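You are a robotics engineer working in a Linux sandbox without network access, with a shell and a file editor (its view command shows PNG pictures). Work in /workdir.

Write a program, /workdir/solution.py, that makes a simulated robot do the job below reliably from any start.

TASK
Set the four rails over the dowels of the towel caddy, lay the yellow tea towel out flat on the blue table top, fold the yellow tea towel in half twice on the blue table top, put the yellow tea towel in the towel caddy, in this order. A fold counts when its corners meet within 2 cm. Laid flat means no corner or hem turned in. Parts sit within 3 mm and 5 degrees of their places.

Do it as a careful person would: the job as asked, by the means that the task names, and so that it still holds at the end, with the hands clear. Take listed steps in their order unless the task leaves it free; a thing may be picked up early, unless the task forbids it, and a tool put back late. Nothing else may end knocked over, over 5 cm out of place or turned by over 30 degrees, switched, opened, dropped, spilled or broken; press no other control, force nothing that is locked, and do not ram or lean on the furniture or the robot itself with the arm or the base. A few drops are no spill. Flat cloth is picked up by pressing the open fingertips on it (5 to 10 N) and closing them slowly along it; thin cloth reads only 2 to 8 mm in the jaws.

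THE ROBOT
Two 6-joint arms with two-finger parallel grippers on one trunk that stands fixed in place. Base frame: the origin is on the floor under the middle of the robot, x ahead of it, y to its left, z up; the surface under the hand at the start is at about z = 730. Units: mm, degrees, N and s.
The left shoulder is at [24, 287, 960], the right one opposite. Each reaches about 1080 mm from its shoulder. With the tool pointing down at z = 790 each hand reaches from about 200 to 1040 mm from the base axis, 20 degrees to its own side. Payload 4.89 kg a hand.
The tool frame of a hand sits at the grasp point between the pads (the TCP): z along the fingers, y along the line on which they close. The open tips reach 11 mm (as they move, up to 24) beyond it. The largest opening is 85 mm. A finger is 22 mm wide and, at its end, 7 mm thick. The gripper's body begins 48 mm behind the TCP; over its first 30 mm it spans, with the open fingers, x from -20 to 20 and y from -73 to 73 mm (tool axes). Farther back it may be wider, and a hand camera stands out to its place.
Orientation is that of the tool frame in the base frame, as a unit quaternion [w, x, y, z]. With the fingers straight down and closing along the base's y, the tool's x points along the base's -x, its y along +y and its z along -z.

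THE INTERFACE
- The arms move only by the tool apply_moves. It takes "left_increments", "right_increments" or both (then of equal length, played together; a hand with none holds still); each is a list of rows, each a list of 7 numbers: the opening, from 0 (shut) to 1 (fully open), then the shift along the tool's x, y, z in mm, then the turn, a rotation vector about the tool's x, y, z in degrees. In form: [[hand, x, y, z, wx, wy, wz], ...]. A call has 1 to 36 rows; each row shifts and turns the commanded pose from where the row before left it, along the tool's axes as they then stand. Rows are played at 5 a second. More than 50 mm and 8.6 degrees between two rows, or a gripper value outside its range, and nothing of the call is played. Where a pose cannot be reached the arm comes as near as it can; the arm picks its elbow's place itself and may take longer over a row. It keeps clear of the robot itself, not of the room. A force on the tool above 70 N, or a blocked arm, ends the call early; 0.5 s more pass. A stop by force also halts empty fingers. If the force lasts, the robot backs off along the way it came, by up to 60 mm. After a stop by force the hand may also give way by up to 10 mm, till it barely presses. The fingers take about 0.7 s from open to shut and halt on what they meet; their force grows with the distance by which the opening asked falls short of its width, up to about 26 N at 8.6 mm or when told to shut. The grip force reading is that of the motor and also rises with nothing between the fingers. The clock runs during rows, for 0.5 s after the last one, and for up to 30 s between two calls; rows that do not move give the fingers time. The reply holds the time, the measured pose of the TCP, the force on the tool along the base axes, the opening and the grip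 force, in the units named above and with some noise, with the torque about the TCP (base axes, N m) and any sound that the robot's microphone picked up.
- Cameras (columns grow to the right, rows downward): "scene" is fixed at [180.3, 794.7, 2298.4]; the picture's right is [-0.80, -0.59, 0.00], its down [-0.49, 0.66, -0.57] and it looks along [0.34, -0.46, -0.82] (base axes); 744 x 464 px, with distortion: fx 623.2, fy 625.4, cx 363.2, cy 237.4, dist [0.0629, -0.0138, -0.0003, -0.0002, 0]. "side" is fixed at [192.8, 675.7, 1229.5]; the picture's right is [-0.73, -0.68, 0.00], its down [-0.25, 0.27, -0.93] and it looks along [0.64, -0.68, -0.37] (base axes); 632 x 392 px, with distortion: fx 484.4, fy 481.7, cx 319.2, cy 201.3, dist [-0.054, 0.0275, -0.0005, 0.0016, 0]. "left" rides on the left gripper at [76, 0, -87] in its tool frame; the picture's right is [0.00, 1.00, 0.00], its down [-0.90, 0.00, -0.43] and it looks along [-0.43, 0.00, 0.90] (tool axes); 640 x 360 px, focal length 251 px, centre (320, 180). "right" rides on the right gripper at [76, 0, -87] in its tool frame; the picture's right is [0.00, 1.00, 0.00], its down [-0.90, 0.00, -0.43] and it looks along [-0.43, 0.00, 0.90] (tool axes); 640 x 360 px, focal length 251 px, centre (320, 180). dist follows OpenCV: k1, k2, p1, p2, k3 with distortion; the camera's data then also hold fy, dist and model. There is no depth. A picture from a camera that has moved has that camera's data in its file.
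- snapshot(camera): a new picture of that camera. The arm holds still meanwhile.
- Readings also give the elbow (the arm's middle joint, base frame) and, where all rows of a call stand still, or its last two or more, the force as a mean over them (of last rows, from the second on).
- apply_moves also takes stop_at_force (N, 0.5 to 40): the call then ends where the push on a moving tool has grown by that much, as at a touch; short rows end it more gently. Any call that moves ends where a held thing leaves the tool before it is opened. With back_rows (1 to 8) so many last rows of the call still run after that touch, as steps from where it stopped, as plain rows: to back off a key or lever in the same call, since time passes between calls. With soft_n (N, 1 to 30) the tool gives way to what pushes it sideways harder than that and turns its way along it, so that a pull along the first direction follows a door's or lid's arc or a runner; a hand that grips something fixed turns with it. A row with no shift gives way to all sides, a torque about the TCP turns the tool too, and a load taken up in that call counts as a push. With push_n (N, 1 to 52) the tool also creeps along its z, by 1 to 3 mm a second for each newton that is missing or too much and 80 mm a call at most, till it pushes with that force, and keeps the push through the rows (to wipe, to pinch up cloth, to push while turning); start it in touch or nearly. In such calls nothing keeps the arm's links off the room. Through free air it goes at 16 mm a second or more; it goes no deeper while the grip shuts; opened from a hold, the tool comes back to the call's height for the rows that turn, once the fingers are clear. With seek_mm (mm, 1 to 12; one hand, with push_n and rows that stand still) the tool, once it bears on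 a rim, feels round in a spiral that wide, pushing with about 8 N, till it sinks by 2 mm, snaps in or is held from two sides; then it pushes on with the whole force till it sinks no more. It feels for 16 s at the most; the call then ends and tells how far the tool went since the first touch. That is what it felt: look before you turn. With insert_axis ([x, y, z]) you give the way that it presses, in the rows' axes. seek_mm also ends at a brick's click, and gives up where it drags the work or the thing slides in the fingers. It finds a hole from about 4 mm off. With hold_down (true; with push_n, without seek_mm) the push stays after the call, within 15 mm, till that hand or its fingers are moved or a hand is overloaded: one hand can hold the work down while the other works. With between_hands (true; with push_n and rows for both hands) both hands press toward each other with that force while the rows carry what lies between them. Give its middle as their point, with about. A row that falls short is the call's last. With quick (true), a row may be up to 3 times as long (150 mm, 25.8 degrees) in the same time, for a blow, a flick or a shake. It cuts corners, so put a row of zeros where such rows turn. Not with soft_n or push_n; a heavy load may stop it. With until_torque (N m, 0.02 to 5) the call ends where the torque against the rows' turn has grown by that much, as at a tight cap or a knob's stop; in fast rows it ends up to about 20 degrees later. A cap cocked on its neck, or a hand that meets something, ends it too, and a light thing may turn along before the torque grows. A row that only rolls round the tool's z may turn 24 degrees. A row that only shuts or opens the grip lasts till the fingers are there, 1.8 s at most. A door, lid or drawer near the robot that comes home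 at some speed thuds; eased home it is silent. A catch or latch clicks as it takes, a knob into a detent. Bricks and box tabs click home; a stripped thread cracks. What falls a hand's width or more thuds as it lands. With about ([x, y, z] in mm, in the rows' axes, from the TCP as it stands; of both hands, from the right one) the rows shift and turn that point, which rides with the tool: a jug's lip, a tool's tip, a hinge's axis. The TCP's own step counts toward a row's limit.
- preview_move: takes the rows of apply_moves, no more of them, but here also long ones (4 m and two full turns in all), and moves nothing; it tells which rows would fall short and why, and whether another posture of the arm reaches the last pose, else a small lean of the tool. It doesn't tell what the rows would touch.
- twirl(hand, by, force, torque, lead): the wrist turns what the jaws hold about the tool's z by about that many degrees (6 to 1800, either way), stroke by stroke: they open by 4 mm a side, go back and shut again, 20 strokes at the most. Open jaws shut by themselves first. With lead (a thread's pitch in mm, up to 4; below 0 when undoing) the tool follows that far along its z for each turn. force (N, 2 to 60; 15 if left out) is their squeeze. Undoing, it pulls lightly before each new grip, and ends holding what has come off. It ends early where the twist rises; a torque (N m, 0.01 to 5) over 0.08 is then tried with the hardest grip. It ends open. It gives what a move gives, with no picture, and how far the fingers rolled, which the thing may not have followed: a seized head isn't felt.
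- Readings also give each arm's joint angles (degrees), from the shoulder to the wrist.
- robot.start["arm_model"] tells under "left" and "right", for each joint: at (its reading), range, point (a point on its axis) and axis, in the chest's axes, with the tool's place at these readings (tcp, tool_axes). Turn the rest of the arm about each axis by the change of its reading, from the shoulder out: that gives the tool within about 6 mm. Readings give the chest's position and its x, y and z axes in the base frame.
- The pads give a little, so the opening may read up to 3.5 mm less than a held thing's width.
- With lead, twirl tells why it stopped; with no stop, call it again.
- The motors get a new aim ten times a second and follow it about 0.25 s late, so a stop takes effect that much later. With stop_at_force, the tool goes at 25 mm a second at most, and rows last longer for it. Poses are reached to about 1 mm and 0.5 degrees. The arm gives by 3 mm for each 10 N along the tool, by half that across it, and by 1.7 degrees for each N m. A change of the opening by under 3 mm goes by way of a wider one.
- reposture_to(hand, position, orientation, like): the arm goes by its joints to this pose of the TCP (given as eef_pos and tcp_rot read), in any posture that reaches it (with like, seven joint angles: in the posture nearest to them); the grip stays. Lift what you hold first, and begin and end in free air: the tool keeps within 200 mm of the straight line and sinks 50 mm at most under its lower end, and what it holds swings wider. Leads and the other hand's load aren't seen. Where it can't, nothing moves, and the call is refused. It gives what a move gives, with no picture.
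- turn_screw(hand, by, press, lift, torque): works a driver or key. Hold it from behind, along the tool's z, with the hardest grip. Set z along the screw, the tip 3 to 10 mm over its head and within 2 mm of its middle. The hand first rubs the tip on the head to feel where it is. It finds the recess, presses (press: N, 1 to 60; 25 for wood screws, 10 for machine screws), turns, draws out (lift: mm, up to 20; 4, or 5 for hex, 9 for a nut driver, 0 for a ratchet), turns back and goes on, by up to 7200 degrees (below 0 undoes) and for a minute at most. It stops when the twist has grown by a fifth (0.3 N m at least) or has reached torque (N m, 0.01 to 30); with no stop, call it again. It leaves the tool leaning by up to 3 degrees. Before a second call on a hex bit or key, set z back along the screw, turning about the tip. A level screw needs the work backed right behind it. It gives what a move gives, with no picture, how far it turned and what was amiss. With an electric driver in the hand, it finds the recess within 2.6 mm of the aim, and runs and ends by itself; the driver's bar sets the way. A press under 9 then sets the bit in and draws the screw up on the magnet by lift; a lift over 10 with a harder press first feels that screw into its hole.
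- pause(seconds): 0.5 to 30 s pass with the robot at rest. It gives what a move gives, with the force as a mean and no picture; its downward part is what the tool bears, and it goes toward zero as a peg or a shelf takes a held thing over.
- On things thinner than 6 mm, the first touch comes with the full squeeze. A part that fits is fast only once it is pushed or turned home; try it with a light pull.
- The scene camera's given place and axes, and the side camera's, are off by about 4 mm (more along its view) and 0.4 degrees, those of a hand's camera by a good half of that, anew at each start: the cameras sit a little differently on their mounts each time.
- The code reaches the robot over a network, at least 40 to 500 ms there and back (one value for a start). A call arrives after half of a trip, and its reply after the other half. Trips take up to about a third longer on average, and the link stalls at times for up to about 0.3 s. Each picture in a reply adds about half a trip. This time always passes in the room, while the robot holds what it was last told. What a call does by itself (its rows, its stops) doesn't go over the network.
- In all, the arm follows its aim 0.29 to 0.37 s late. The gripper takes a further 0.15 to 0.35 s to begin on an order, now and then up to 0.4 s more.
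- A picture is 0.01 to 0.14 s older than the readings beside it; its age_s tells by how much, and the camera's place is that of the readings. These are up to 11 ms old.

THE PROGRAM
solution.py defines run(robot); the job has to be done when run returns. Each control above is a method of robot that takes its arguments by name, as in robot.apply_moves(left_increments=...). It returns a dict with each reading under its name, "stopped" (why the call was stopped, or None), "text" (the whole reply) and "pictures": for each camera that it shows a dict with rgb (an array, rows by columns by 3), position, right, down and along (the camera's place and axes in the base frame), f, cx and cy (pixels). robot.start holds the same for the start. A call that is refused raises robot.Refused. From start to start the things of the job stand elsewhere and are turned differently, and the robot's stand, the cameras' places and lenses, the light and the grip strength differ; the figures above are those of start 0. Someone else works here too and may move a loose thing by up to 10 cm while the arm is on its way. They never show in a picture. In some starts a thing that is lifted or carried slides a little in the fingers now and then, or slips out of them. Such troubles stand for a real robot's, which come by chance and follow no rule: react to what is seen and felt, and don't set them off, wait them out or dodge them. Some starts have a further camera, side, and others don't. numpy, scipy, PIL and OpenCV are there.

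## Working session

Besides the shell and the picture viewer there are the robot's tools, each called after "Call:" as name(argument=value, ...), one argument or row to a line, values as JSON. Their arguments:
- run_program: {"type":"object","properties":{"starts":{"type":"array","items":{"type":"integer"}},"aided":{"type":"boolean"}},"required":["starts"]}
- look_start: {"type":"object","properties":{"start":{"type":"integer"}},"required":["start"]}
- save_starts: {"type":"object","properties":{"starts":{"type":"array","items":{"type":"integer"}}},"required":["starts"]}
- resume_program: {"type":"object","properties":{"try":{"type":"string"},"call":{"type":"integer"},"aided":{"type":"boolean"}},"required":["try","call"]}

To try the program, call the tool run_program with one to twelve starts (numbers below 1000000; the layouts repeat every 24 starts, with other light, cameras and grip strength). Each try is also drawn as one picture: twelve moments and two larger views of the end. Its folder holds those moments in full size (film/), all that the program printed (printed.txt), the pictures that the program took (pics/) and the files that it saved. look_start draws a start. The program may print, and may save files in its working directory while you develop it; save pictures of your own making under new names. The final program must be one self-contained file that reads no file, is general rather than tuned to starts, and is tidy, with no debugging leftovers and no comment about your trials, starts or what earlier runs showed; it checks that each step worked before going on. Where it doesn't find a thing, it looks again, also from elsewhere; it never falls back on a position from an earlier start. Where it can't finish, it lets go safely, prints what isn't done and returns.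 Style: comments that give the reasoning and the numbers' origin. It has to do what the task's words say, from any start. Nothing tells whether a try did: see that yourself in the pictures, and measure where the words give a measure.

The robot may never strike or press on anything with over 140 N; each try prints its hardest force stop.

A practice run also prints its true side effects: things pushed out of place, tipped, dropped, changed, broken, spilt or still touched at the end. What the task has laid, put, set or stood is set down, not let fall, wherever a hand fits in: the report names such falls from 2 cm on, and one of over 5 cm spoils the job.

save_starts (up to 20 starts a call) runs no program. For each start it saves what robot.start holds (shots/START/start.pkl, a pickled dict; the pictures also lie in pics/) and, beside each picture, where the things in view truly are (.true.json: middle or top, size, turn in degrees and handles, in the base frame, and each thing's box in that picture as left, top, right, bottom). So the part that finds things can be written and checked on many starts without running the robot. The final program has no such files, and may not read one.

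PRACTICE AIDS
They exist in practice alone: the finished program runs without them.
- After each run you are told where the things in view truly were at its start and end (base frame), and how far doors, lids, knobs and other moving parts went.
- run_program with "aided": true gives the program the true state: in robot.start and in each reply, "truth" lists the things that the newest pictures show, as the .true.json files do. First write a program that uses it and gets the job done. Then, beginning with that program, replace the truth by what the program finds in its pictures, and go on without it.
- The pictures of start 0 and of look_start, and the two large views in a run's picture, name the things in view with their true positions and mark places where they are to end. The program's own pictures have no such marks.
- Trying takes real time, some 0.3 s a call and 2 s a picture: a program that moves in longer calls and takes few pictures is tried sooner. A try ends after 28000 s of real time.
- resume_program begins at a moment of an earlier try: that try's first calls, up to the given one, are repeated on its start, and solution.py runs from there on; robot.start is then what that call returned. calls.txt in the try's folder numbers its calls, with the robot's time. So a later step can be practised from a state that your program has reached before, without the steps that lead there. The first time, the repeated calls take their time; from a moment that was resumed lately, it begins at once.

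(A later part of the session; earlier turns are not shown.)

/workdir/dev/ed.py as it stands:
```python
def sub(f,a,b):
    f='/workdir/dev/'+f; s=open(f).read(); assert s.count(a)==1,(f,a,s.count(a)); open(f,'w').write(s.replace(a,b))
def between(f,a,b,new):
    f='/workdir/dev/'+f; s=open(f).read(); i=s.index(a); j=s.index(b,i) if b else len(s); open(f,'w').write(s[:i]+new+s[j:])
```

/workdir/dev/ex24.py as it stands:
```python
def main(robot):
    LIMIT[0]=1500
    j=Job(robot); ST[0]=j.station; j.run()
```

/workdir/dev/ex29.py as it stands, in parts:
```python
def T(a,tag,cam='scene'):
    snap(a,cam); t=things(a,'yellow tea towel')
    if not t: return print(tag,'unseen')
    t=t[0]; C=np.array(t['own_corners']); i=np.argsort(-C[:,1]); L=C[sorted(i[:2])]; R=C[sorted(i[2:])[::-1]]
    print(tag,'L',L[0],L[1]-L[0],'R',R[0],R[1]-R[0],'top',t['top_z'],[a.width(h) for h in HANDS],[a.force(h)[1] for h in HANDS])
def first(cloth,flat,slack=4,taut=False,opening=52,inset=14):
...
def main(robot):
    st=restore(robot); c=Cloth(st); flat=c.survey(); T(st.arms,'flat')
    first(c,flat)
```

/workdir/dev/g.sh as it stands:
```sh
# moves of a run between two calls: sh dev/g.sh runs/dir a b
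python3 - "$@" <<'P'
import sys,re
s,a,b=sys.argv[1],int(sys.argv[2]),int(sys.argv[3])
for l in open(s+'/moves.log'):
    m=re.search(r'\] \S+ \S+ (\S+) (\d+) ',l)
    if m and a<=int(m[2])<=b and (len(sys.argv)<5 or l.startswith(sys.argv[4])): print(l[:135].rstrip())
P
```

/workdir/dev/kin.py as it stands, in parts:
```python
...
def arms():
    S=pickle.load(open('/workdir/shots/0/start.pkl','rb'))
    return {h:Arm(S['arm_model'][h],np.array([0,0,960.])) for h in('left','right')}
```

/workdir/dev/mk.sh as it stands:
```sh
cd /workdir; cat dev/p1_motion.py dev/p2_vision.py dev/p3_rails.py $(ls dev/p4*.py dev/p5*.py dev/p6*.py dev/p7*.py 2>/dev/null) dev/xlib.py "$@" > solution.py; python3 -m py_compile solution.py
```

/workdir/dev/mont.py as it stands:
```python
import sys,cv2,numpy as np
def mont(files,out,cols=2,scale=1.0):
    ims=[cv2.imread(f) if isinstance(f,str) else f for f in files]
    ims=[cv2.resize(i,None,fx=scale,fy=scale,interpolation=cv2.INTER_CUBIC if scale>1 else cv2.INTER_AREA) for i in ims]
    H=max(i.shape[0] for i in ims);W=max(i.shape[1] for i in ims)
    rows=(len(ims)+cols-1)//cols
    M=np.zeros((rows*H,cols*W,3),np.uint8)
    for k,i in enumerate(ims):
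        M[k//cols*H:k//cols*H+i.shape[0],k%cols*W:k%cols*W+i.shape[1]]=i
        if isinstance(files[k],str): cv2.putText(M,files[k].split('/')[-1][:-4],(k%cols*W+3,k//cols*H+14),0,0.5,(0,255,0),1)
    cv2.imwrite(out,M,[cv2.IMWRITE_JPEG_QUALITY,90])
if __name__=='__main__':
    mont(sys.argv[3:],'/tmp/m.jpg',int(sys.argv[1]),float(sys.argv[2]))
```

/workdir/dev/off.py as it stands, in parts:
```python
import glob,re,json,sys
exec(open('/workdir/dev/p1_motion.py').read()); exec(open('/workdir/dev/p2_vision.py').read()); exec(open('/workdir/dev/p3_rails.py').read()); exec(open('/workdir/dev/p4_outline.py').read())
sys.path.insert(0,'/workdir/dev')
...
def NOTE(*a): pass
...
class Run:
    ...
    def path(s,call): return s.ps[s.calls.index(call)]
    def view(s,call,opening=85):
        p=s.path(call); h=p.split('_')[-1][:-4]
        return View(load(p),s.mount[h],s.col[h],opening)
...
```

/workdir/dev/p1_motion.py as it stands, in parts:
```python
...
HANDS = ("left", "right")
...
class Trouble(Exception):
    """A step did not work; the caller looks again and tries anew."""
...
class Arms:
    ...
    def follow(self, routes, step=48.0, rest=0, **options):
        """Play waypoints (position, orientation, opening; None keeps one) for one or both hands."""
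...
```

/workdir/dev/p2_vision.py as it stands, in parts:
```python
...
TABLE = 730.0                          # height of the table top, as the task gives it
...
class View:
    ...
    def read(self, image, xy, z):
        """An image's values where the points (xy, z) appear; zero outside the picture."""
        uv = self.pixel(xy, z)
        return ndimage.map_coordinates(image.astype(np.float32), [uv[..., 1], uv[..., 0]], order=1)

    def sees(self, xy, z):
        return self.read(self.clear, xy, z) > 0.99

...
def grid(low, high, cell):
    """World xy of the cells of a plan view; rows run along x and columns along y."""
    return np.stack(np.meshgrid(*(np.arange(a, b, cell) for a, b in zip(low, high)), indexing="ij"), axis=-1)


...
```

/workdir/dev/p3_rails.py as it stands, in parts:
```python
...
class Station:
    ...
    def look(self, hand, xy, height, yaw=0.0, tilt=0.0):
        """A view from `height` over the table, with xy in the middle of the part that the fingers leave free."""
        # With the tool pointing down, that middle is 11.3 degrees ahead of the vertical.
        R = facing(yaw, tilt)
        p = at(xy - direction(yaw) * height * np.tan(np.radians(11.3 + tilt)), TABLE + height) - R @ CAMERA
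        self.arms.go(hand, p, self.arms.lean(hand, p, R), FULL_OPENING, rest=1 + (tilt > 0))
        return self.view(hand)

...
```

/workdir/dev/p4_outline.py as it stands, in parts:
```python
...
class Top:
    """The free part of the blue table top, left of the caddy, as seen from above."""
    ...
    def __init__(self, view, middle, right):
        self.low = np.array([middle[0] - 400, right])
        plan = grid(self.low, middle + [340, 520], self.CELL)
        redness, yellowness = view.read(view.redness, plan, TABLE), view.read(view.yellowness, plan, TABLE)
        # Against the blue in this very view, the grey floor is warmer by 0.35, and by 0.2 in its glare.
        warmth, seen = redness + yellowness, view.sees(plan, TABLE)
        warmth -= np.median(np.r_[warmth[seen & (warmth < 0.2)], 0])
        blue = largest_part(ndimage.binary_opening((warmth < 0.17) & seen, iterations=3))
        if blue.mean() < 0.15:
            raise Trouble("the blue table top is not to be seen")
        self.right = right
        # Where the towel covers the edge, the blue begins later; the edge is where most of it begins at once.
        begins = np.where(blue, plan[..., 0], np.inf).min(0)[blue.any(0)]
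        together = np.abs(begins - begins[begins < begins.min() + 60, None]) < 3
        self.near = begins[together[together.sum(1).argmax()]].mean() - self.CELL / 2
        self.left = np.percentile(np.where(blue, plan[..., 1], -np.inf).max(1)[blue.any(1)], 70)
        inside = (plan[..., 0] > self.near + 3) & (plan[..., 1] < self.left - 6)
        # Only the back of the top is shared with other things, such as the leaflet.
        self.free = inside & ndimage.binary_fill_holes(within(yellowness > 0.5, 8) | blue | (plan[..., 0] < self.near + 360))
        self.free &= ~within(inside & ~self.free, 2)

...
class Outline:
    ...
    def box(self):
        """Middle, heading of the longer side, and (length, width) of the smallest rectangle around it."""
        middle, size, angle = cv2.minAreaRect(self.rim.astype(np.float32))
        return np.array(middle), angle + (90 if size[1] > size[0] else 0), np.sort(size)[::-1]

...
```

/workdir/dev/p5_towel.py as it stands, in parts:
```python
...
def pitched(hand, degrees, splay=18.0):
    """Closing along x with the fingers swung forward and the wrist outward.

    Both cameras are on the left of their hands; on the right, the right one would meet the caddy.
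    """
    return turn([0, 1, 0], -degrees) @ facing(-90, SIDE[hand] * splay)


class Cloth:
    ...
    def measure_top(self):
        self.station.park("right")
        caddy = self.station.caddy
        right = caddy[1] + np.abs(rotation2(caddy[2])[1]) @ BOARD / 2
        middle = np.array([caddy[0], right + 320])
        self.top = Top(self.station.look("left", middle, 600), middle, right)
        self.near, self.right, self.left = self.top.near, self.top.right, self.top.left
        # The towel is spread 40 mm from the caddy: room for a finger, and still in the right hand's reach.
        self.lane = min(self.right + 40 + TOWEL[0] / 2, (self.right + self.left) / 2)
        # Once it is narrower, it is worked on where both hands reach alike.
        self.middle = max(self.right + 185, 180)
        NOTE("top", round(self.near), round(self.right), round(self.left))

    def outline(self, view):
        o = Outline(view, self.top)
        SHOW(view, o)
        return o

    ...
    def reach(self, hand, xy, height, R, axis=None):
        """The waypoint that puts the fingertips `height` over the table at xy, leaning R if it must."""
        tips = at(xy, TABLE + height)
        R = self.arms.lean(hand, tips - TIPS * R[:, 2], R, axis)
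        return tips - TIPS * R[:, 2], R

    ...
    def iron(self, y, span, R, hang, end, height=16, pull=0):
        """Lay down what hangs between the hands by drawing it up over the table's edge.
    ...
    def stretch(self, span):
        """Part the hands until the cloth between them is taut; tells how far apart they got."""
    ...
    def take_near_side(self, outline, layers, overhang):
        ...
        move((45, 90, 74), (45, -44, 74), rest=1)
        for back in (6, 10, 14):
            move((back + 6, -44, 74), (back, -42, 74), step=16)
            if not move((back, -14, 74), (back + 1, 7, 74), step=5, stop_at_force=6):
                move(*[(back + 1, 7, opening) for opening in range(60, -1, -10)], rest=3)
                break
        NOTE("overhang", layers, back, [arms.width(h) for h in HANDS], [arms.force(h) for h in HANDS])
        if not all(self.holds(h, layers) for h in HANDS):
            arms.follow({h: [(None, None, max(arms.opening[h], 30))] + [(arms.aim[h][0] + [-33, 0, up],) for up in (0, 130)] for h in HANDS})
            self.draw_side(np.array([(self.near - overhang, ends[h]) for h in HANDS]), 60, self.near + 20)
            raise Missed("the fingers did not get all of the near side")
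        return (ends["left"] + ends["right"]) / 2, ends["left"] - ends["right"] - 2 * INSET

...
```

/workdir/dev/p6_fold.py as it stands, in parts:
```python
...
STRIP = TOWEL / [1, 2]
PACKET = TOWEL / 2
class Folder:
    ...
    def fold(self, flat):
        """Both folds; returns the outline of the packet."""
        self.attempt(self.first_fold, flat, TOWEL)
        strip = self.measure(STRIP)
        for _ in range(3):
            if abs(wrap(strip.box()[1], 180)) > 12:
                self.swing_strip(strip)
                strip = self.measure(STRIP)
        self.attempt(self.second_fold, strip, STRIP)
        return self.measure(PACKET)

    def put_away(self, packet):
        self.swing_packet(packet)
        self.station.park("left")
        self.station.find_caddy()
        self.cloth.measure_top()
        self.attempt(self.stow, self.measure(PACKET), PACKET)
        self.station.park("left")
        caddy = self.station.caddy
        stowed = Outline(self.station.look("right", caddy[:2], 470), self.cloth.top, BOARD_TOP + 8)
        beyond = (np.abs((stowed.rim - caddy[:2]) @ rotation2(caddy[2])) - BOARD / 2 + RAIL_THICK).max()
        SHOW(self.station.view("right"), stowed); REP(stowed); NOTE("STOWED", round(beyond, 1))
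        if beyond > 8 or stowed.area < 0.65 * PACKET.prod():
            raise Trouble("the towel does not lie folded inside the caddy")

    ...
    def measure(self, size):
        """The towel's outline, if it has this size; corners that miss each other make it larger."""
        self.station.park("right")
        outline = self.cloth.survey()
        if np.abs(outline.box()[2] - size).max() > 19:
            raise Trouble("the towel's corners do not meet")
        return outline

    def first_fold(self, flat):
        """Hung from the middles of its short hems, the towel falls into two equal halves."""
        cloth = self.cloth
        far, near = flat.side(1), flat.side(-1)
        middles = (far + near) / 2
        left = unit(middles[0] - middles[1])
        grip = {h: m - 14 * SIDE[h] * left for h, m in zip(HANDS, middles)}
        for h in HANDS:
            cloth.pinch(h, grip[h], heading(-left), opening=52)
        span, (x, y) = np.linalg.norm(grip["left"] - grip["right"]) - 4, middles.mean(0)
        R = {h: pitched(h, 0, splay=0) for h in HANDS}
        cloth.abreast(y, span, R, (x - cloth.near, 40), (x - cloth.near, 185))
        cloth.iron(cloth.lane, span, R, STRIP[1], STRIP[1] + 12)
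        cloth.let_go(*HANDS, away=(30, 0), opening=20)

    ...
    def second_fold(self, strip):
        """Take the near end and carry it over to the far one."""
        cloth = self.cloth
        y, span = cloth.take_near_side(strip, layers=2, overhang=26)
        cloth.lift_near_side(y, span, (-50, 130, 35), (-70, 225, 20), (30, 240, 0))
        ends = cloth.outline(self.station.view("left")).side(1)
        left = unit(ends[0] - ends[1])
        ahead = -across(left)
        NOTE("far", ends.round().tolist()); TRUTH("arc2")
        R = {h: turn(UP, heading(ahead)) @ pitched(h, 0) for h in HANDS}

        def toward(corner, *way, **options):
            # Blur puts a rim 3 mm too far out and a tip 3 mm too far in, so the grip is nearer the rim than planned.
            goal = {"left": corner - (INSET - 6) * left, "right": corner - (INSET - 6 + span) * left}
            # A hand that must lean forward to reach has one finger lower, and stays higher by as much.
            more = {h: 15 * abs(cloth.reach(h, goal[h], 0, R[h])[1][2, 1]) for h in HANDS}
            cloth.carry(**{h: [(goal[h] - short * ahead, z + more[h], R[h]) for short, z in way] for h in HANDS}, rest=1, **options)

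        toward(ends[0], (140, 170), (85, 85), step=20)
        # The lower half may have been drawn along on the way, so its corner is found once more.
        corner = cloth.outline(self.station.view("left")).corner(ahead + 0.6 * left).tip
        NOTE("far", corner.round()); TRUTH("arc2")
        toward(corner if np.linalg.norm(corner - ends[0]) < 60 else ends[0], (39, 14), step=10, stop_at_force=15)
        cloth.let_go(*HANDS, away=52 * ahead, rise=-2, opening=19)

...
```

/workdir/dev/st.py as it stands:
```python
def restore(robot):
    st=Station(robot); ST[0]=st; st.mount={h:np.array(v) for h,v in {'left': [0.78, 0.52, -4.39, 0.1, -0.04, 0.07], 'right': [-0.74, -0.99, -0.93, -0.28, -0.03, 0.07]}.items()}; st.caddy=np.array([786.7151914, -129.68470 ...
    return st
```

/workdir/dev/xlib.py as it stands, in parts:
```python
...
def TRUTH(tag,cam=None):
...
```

View /tmp/m.jpg

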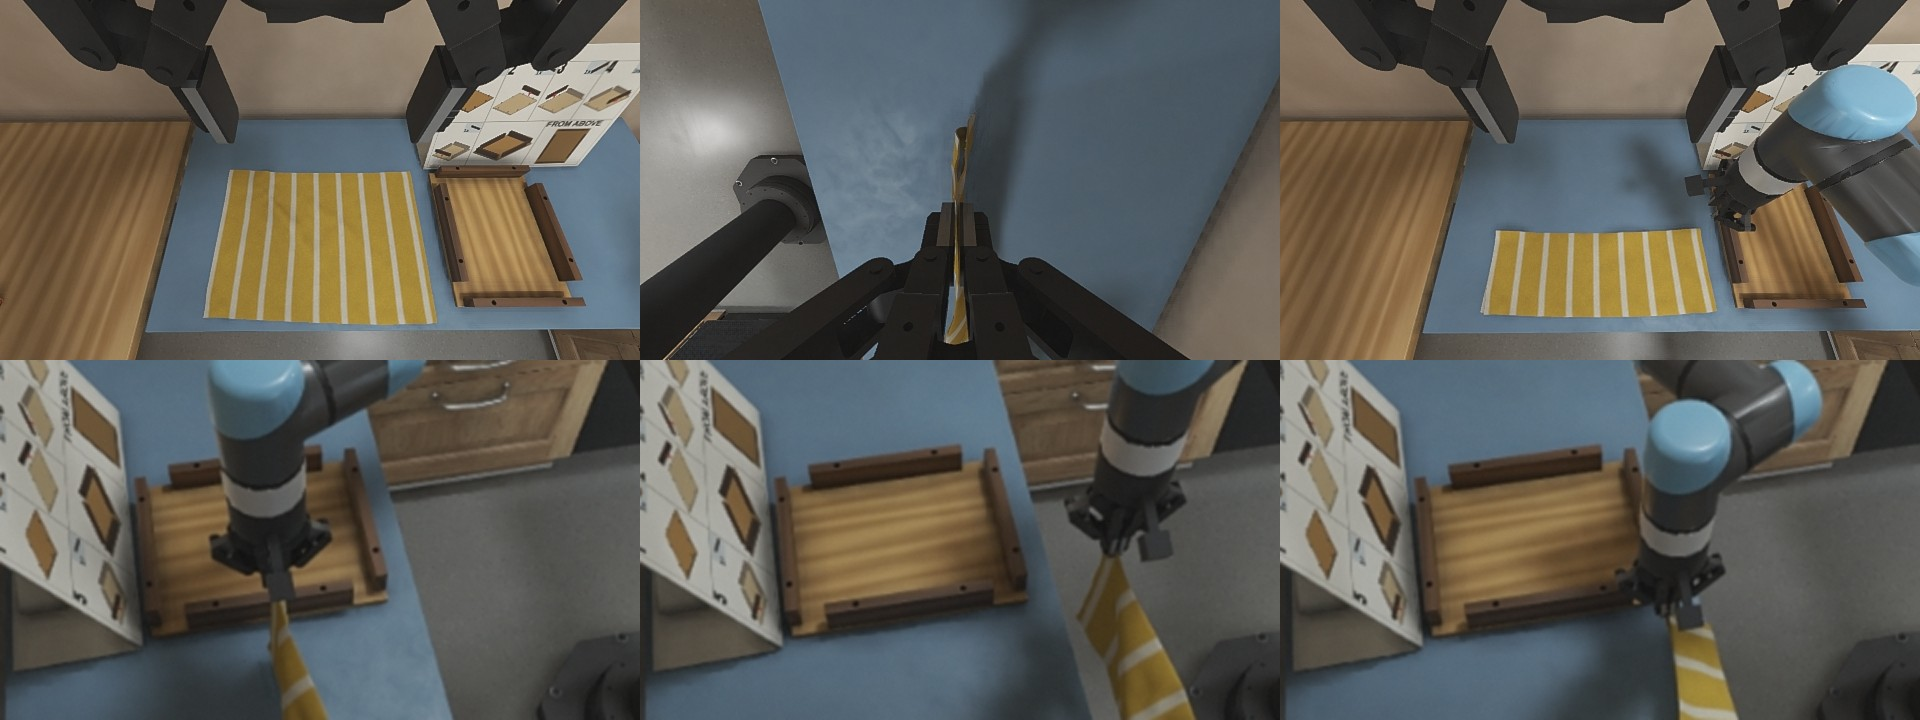

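```bash
cd /workdir; sed -i 's/^    first(c,flat)/    first(c,flat,taut=0.01)/; s/\[a.force(h)\[1\] for h in HANDS\]/[float(a.force(h)[1]) for h in HANDS]/' dev/ex29.py; sh dev/mk.sh dev/st.py dev/ex29.py
```

```text
(no output)
```

Call:
resume_program(
  try="055_start79",
  call=234,
  aided=true,
)

```text
start 79: the program ran to its end; ended at 528 s after 37 calls; force stops 0; side effects: none; picture: runs/057_start79/film.png
truly, at the start (base frame, mm): caddy rail middle [750.0, -297.0, 750.0], turned 0.0 degrees; caddy rail middle [737.0, -444.0, 750.0], turned -11.0 degrees; caddy rail middle [799.0, -368.0, 750.0], turned -1.0 degrees; caddy rail middle [776.0, -545.0, 750.0], turned 159.0 degrees; yellow tea towel middle [736.0, 253.0, 754.0], its own corners [[816.0, 306.0, 731.0], [786.0, 169.0, 734.0], [709.0, 203.0, 818.0], [745.0, 370.0, 737.0]], 21% lying open; blue table top top [860.0, 10.0, 730.0], turned -90.0 degrees; towel caddy top [785.0, -125.0, 742.0], turned -90.0 degrees; towel caddy middle [785.0, -125.0, 743.0], turned -90.0 degrees; caddy leaflet middle [1044.0, -201.0, 870.0], turned -89.0 degrees
truly, at the end (base frame, mm): caddy rail middle [937.0, -129.0, 762.0], turned 90.0 degrees; caddy rail middle [786.0, -13.0, 762.0], turned 0.0 degrees; caddy rail middle [637.0, -128.0, 762.0], turned 90.0 degrees; caddy rail middle [786.0, -246.0, 762.0], turned 180.0 degrees; yellow tea towel middle [711.0, 291.0, 731.0], its own corners [[629.0, 44.0, 732.0], [627.0, 532.0, 735.0], [631.0, 542.0, 731.0], [628.0, 45.0, 731.0]], 50% lying open; blue table top top [860.0, 10.0, 730.0], turned -90.0 degrees; towel caddy top [787.0, -129.0, 742.0], turned -90.0 degrees; towel caddy middle [787.0, -129.0, 743.0],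 turned -90.0 degrees; caddy leaflet middle [1044.0, -201.0, 870.0], turned -89.0 degrees
flat L [611. 531. 734.] [353.  -4.  -3.] R [954.  42. 733.] [-354.   -1.   -2.] top 740.0 [85.1, 0.0] [-0.9, -0.2]
lifted L [790. 526. 754.] [ 4. 11. -1.] R [796.  43. 751.] [-21.  -5.   3.] top 930.0 [2.3, 2.1] [-0.2, 0.4]
stretched 452.61376373355307 469.86708267727164
taut L [792. 526. 755.] [ 3. 12. -3.] R [791.  42. 750.] [-17.  -2.   4.] top 929.0 [2.3, 2.1] [-2.7, 2.7]
edge L [568. 525. 766.] [ 3. 12. -3.] R [569.  41. 765.] [-17.  -3.   4.] top 942.0 [2.3, 2.1] [-2.1, 3.2]
low L [568. 526. 665.] [ 3. 12. -3.] R [567.  42. 664.] [-17.  -2.   4.] top 841.0 [2.3, 2.1] [-2.7, 2.2]
half L [576. 527. 685.] [ 4. 12.  1.] R [580.  42. 686.] [-9. -1.  4.] top 836.0 [2.3, 2.1] [-1.4, 3.3]
down L [626. 529. 735.] [ 4. 11. -4.] R [627.  42. 731.] [ 1. -1.  1.] top 763.0 [2.3, 2.1] [-2.7, 1.8]
free L [627. 532. 735.] [ 4. 10. -4.] R [628.  45. 731.] [ 1. -1.  1.] top 742.0 [20.7, 20.3] [-0.4, 0.0]
```

```bash
cd /workdir; sh dev/g.sh runs/055_start63 258 288; grep -h " top " runs/05[25]_*/notes.log | awk '{print $3}' | sort | uniq -c; grep -h "overhang" runs/05[25]_*/notes.log | awk '{print $3,$4}' | sort | uniq -c;  cat > /tmp/v.py <<'E'
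exec(open('dev/off.py').read())
r=Run('runs/055_start63'); v=r.view(124)
plan=grid(np.array([385,-102.]),np.array([1125,738.]),2.0)
red,yel=v.read(v.redness,plan,TABLE),v.read(v.yellowness,plan,TABLE); w=red+yel; seen=v.sees(plan,TABLE)
w-=np.median(w[seen&(w<0.2)])
im=np.clip((w+0.1)*400,0,255).astype(np.uint8); im=cv2.cvtColor(im,cv2.COLOR_GRAY2BGR); im[(w<0.17)&seen,0]=200; im[100,::4]=(0,0,255)
mont([cv2.imread(r.path(124))[::-1,::-1].copy(),cv2.resize(im[::-1,::-1],None,fx=1.5,fy=1.5)],'/tmp/m.jpg',2,1.0)
for y in range(20,320,30): print(-102+2*y,w[95:112,y].round(2))
E
python3 /tmp/v.py
```

```text
left 0.5 [ 616.3  185.8 1061. ] [617.9, 187.5, 1058.7] [-0.6, 0.3, -0.5] 84.9 0.1 527.1 258
left 0.6 [562.3 415.2 723. ] [562.2, 413.2, 723.2] [0.1, -0.2, 0.7] 74.1 0.1 531.9 260
right 0.5 [562.3 -53.5 723. ] [560.8, -53.5, 721.8] [-0.7, 0.3, -0.3] 74.5 0.2 531.9 260
left 0.7 [601.3 415.2 725. ] [599.6, 414.8, 724.5] [0.9, 0.5, -0.2] 74.1 0.0 533.5 261
right 0.5 [601.3 -53.5 725. ] [601.3, -54.9, 724.6] [0.3, 0.1, -0.1] 74.5 0.1 533.5 261
left 0.7 [600.3 415.2 774. ] [598.3, 415.4, 739.7] [-2.3, 0.2, -0.4] 74.3 1.3 535.1 262 stopped in row 5 (left hand): the force on the
right 0.4 [600.3 -53.5 774. ] [601.0, -54.4, 737.2] [-1.9, -0.7, -1.5] 75.0 1.6 535.1 262 stopped in row 5 (left hand): the force on th
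left 0.3 [597.3 415.2 725. ] [597.9, 416.2, 724.4] [-0.9, -0.1, -0.2] 74.1 0.1 536.5 263
right 0.2 [597.3 -53.5 725. ] [598.3, -53.2, 723.6] [0.4, -0.4, -0.1] 74.3 0.1 536.5 263
left 0.3 [596.3 415.2 774. ] [597.4, 415.2, 740.1] [-0.8, 0.2, -0.7] 74.1 1.3 538.2 264 stopped in row 6 (right hand): the force on the
right 0.3 [596.3 -53.5 774. ] [598.9, -53.8, 739.2] [-1.9, -1.8, -3.3] 75.0 2.4 538.2 264 stopped in row 6 (right hand): the force on t
left 0.3 [593.3 415.2 725. ] [592.7, 415.1, 725.0] [0.6, -0.8, -0.4] 74.1 0.1 539.6 265
right 0.2 [593.3 -53.5 725. ] [592.7, -53.4, 724.8] [-0.2, -0.4, -0.5] 74.4 0.1 539.6 265
left 0.3 [592.3 415.2 774. ] [592.1, 415.5, 774.0] [0.7, -0.2, 0.4] 74.1 0.0 542.6 266
right 0.2 [592.3 -53.5 774. ] [592.4, -54.8, 773.4] [0.6, -0.4, 0.5] 74.4 0.1 542.6 266
left 0.3 [561.4 418.2 751.7] [561.9, 419.2, 752.2] [0.8, -1.0, 1.8] 1.3 43.0 545.4 267
right 0.3 [561.4 -56.6 751.7] [560.8, -57.2, 751.7] [0.6, 0.1, -0.2] 0.1 34.3 545.4 267
left 0.3 [528.9 419.2 882.2] [534.2, 418.8, 751.4] [-0.2, -0.1, 0.2] 29.7 0.0 547.1 268
right 0.3 [527.8 -57.2 881.7] [527.6, -57.1, 751.4] [-0.2, 0.4, -0.3] 30.0 0.0 547.1 268
left 0.1 [490.3 437.3 797.8] [499.3, 432.6, 787.8] [-0.5, 0.2, -0.6] 39.4 0.0 548.9 269
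left 0.1 [499.3 432.6 930. ] [499.7, 431.5, 849.8] [0.9, 1.0, -0.5] 39.4 0.0 550.1 270
left 0.2 [499.7 431.5 930. ] [499.8, 431.6, 849.7] [-0.2, 0.3, -0.3] 39.4 0.1 551.1 271
left 0.0 [499.8 431.6 930. ] [499.8, 431.5, 849.7] [0.6, -0.5, -0.3] 39.4 0.1 552.0 272
left 0.0 [499.8 431.5 930. ] [499.8, 431.5, 849.7] [-0.5, 0.0, 0.1] 39.4 0.1 553.0 273
right 0.0 [483.9 -75.8 798. ] [485.6, -76.3, 796.8] [0.4, 0.1, 0.4] 40.0 0.0 554.5 274
right 0.1 [483.9 -75.8 930. ] [485.2, -72.9, 929.8] [0.4, -0.1, 0.6] 40.0 0.0 555.9 275
right 0.0 [483.9 -75.8 930. ] [485.2, -72.8, 929.9] [0.1, -0.1, -0.9] 40.0 0.0 556.9 276
right 0.3 [ 560. -430. 1060.] [559.0, -430.4, 1064.4] [0.3, -0.7, 0.8] 40.0 0.0 560.1 277
left 0.3 [ 732.   185.8 1243. ] [733.4, 186.4, 1246.8] [0.1, 1.1, -0.2] 85.4 0.2 563.6 278
left 0.2 [ 672.   185.8 1243. ] [669.3, 186.5, 1241.9] [0.9, 0.5, 0.2] 85.4 0.0 565.5 280
left 0.5 [ 802.   185.8 1243. ] [802.9, 186.3, 1243.7] [-0.6, -0.4, -0.3] 85.4 0.0 567.7 282
left 0.2 [ 732.   -94.2 1243. ] [729.8, -95.7, 1241.6] [0.2, -0.5, 0.6] 85.4 0.1 570.6 284
left 0.2 [ 775.9  349.7 1243. ] [776.7, 350.4, 1242.2] [-0.2, 0.4, 0.6] 85.4 0.1 574.3 286
left 0.4 [824.4 380.3 784. ] [823.5, 381.8, 784.3] [-0.2, 0.0, -0.6] 0.0 31.4 578.4 288
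right 0.4 [824.4 -19.2 784. ] [822.9, -20.6, 786.1] [-0.5, 0.1, -0.5] 0.1 35.1 578.4 288
     11 584
     23 585
      7 586
      2 587
      4 590
      1 592
      1 594
      2 1 10
      5 1 14
     24 1 6
      3 2 10
     20 2 6
      1 4 10
     22 4 6
-62 [ 0.03  0.03  0.03  0.03  0.03  0.03  0.03  0.03  0.03 -0.02 -0.02 -0.02 -0.02 -0.02 -0.02 -0.02 -0.02]
-2 [ 0.03  0.03  0.03  0.03  0.03  0.03  0.03  0.03  0.03 -0.02 -0.02 -0.02 -0.01 -0.01 -0.01 -0.02 -0.02]
58 [ 0.03  0.03  0.03  0.03  0.03  0.03  0.03  0.03  0.03 -0.02 -0.02 -0.02 -0.01 -0.01 -0.01 -0.02 -0.02]
118 [ 0.03  0.03  0.03  0.03  0.03  0.03  0.03  0.03  0.03 -0.04 -0.04 -0.04 -0.04 -0.04 -0.04 -0.04 -0.04]
178 [ 0.03  0.03  0.03  0.03  0.03  0.03  0.03  0.03  0.03 -0.04 -0.04 -0.04 -0.04 -0.04 -0.04 -0.04 -0.04]
238 [ 0.03  0.03  0.03  0.03  0.03  0.03  0.03  0.03  0.03 -0.03 -0.03 -0.03 -0.03 -0.03 -0.04 -0.04 -0.03]
298 [ 0.03  0.03  0.03  0.03  0.03  0.03  0.03  0.03  0.03 -0.04 -0.04 -0.04 -0.04 -0.04 -0.04 -0.03 -0.03]
358 [ 0.03  0.03  0.03  0.03  0.03  0.03  0.03  0.03  0.03 -0.02 -0.02 -0.02 -0.02 -0.02 -0.02 -0.02 -0.02]
418 [ 0.03  0.03  0.03  0.03  0.03  0.03  0.03  0.03  0.03 -0.02 -0.02 -0.02 -0.03 -0.04 -0.04 -0.03 -0.02]
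478 [ 0.03  0.03  0.03  0.03  0.03  0.03  0.03  0.03  0.03 -0.01 -0.01 -0.01 -0.01 -0.02 -0.02 -0.02 -0.01]
```

View /tmp/m.jpg

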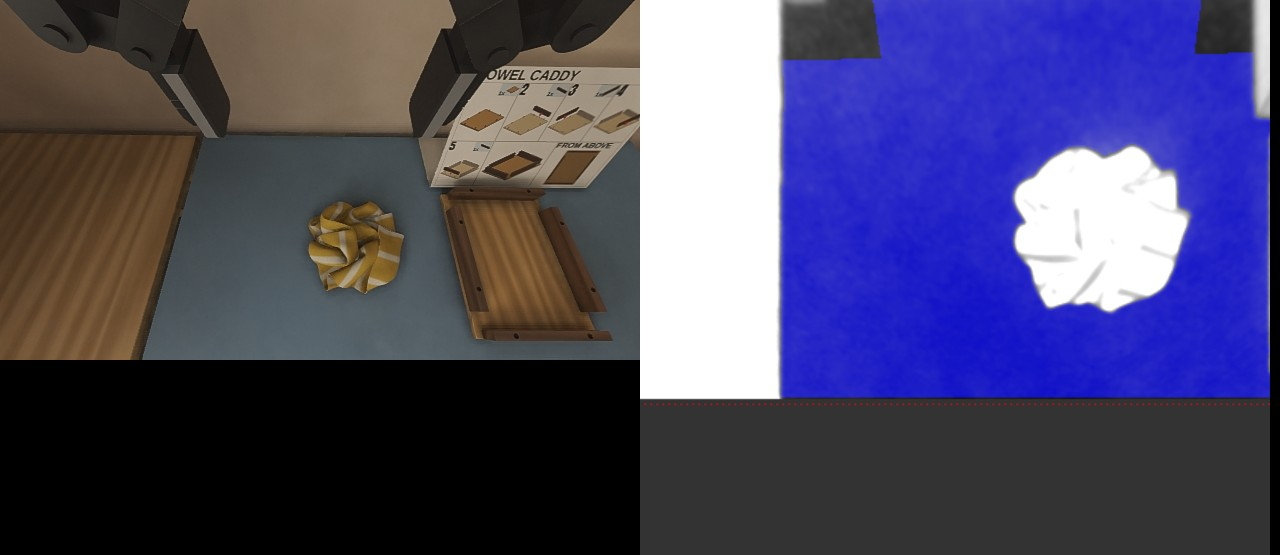

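```bash
cd /workdir; cat > /tmp/e.py <<'E'
exec(open('dev/ed.py').read())
sub('p4_outline.py','''        begins = np.where(blue, plan[..., 0], np.inf).min(0)[blue.any(0)]
''','''        edge = blue & (blue.cumsum(0) == 1) & np.roll(seen, 4, axis=0)
        if edge.sum() < 40:
            raise Trouble("the table's edge is not to be seen")
        begins = plan[edge][:, 0]
''')
sub('p5_towel.py','''        middle = np.array([caddy[0], right + 320])
        self.top = Top(self.station.look("left", middle, 600), middle, right)
''','''        self.top = self.see_top(np.array([caddy[0], right + 320]), right)
''')
sub('p5_towel.py','''    def outline(self, view):
        o = Outline''','''    def see_top(self, middle, right):
        for nearer in (25, 75, 125):
            with contextlib.suppress(Trouble):
                return Top(self.station.look("left", middle - [nearer, 0], 600), middle, right)
        raise Trouble("the blue table top and its edge are not to be seen")

    def outline(self, view):
        o = Outline''')
sub('p5_towel.py','''            arms.follow({h: [(None, None, max(arms.opening[h], 30))] + [(arms.aim[h][0] + [-33, 0, up],) for up in (0, 130)] for h in HANDS})
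''','''            # The fingers turn down as they leave, or the wrists would come too near the trunk.
            arms.follow({h: [(None, None, max(arms.opening[h], 30))] + [(arms.aim[h][0] + [-30, 0, up], pitched(h, 28)) for up in (0, 130)]
                         for h in HANDS})
''')
sub('p6_fold.py','''        cloth.iron(cloth.lane, span, R, STRIP[1], STRIP[1] + 12)''','''        # Any slack in the crease would be laid down as a pleat.
        span = cloth.stretch(span + 30) - 2
        cloth.iron(cloth.lane, span, R, STRIP[1], STRIP[1] + 12)''')
sub('p6_fold.py','layers=2, overhang=26','layers=2, overhang=29')
sub('p6_fold.py','''            more = {h: 15 * abs(cloth.reach(h, goal[h], 0, R[h])[1][2, 1]) for h in HANDS}''','''            # The crease on the right lies thicker than the hems on the left.
            more = {h: 15 * abs(cloth.reach(h, goal[h], 0, R[h])[1][2, 1]) + 2 * (h == "right") for h in HANDS}''')
sub('p6_fold.py','''        return self.measure(PACKET)
''','''        packet = self.measure(PACKET)
        self.station.look("left", packet.box()[0] + [20, 0], 340); NOTE("CLOSE left"); TRUTH("close")
        return packet
''')
sub('p6_fold.py','''        if beyond > 8''','''        self.station.look("right", caddy[:2] + [20, 0], 340); NOTE("CLOSE right"); TRUTH("close")
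        if beyond > 8''')
E
python3 /tmp/e.py; sh dev/mk.sh dev/ex24.py; cat > /tmp/v.py <<'E'
exec(open('dev/off.py').read())
for d in sorted(glob.glob('runs/055_*')):
    r=Run(d); out=[]
    for l in r.notes:
        if ' top ' in l:
            c=int(l[1:l.index(']')]); a=l.split(); right=float(a[3])
            try: out.append((a[2],round(Top(r.view(c),np.array([785,right+320]),right).near,1)))
            except Trouble as e: out.append((a[2],str(e)))
    print(d,out)
E
python3 /tmp/v.py
```

```text
runs/055_start61 [('585', np.float64(585.0)), ('585', np.float64(584.8))]
runs/055_start63 [('594', "the table's edge is not to be seen"), ('590', np.float64(793.7))]
runs/055_start65 [('584', np.float64(584.1)), ('585', np.float64(584.1))]
runs/055_start66 [('585', np.float64(584.5)), ('585', np.float64(584.5))]
runs/055_start67 [('586', np.float64(586.2)), ('586', np.float64(586.2))]
runs/055_start69 [('585', np.float64(585.3)), ('585', np.float64(584.9))]
runs/055_start71 [('584', np.float64(584.0)), ('584', np.float64(584.2))]
runs/055_start72 [('584', np.float64(584.0)), ('584', np.float64(584.0))]
runs/055_start73 [('584', np.float64(584.0)), ('584', np.float64(584.0))]
runs/055_start76 [('586', np.float64(586.0)), ('587', np.float64(586.0))]
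runs/055_start78 [('586', np.float64(585.9)), ('586', np.float64(586.0))]
runs/055_start79 [('585', np.float64(585.7)), ('585', np.float64(586.0))]
```

```bash
cd /workdir; cat > /tmp/e.py <<'E'
exec(open('dev/ed.py').read())
sub('p4_outline.py','''        edge = blue & (blue.cumsum(0) == 1) & np.roll(seen, 4, axis=0)
        if edge.sum() < 40:
            raise Trouble("the table's edge is not to be seen")
        begins = plan[edge][:, 0]
        together = np.abs(begins - begins[begins < begins.min() + 60, None]) < 3
''','''        begins = plan[blue & (blue.cumsum(0) == 1) & np.roll(seen, 4, axis=0)][:, 0]
        begins = begins[begins < plan[blue][:, 0].min() + 30]
        if len(begins) < 40:
            raise Trouble("the table's edge is not to be seen")
        together = np.abs(begins - begins[:, None]) < 3
''')
E
python3 /tmp/e.py; sh dev/mk.sh dev/ex24.py; python3 /tmp/v.py | cut -c1-140
```

```text
runs/055_start61 [('585', np.float64(585.0)), ('585', np.float64(584.8))]
runs/055_start63 [('594', "the table's edge is not to be seen"), ('590', "the table's edge is not to be seen")]
runs/055_start65 [('584', np.float64(584.1)), ('585', np.float64(584.1))]
runs/055_start66 [('585', np.float64(584.5)), ('585', np.float64(584.5))]
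runs/055_start67 [('586', np.float64(586.2)), ('586', np.float64(586.2))]
runs/055_start69 [('585', np.float64(585.3)), ('585', np.float64(584.9))]
runs/055_start71 [('584', np.float64(584.0)), ('584', np.float64(584.2))]
runs/055_start72 [('584', np.float64(584.0)), ('584', np.float64(584.0))]
runs/055_start73 [('584', np.float64(584.0)), ('584', np.float64(584.0))]
runs/055_start76 [('586', np.float64(586.0)), ('587', np.float64(586.0))]
runs/055_start78 [('586', np.float64(585.9)), ('586', np.float64(586.0))]
runs/055_start79 [('585', np.float64(585.7)), ('585', np.float64(586.0))]
```

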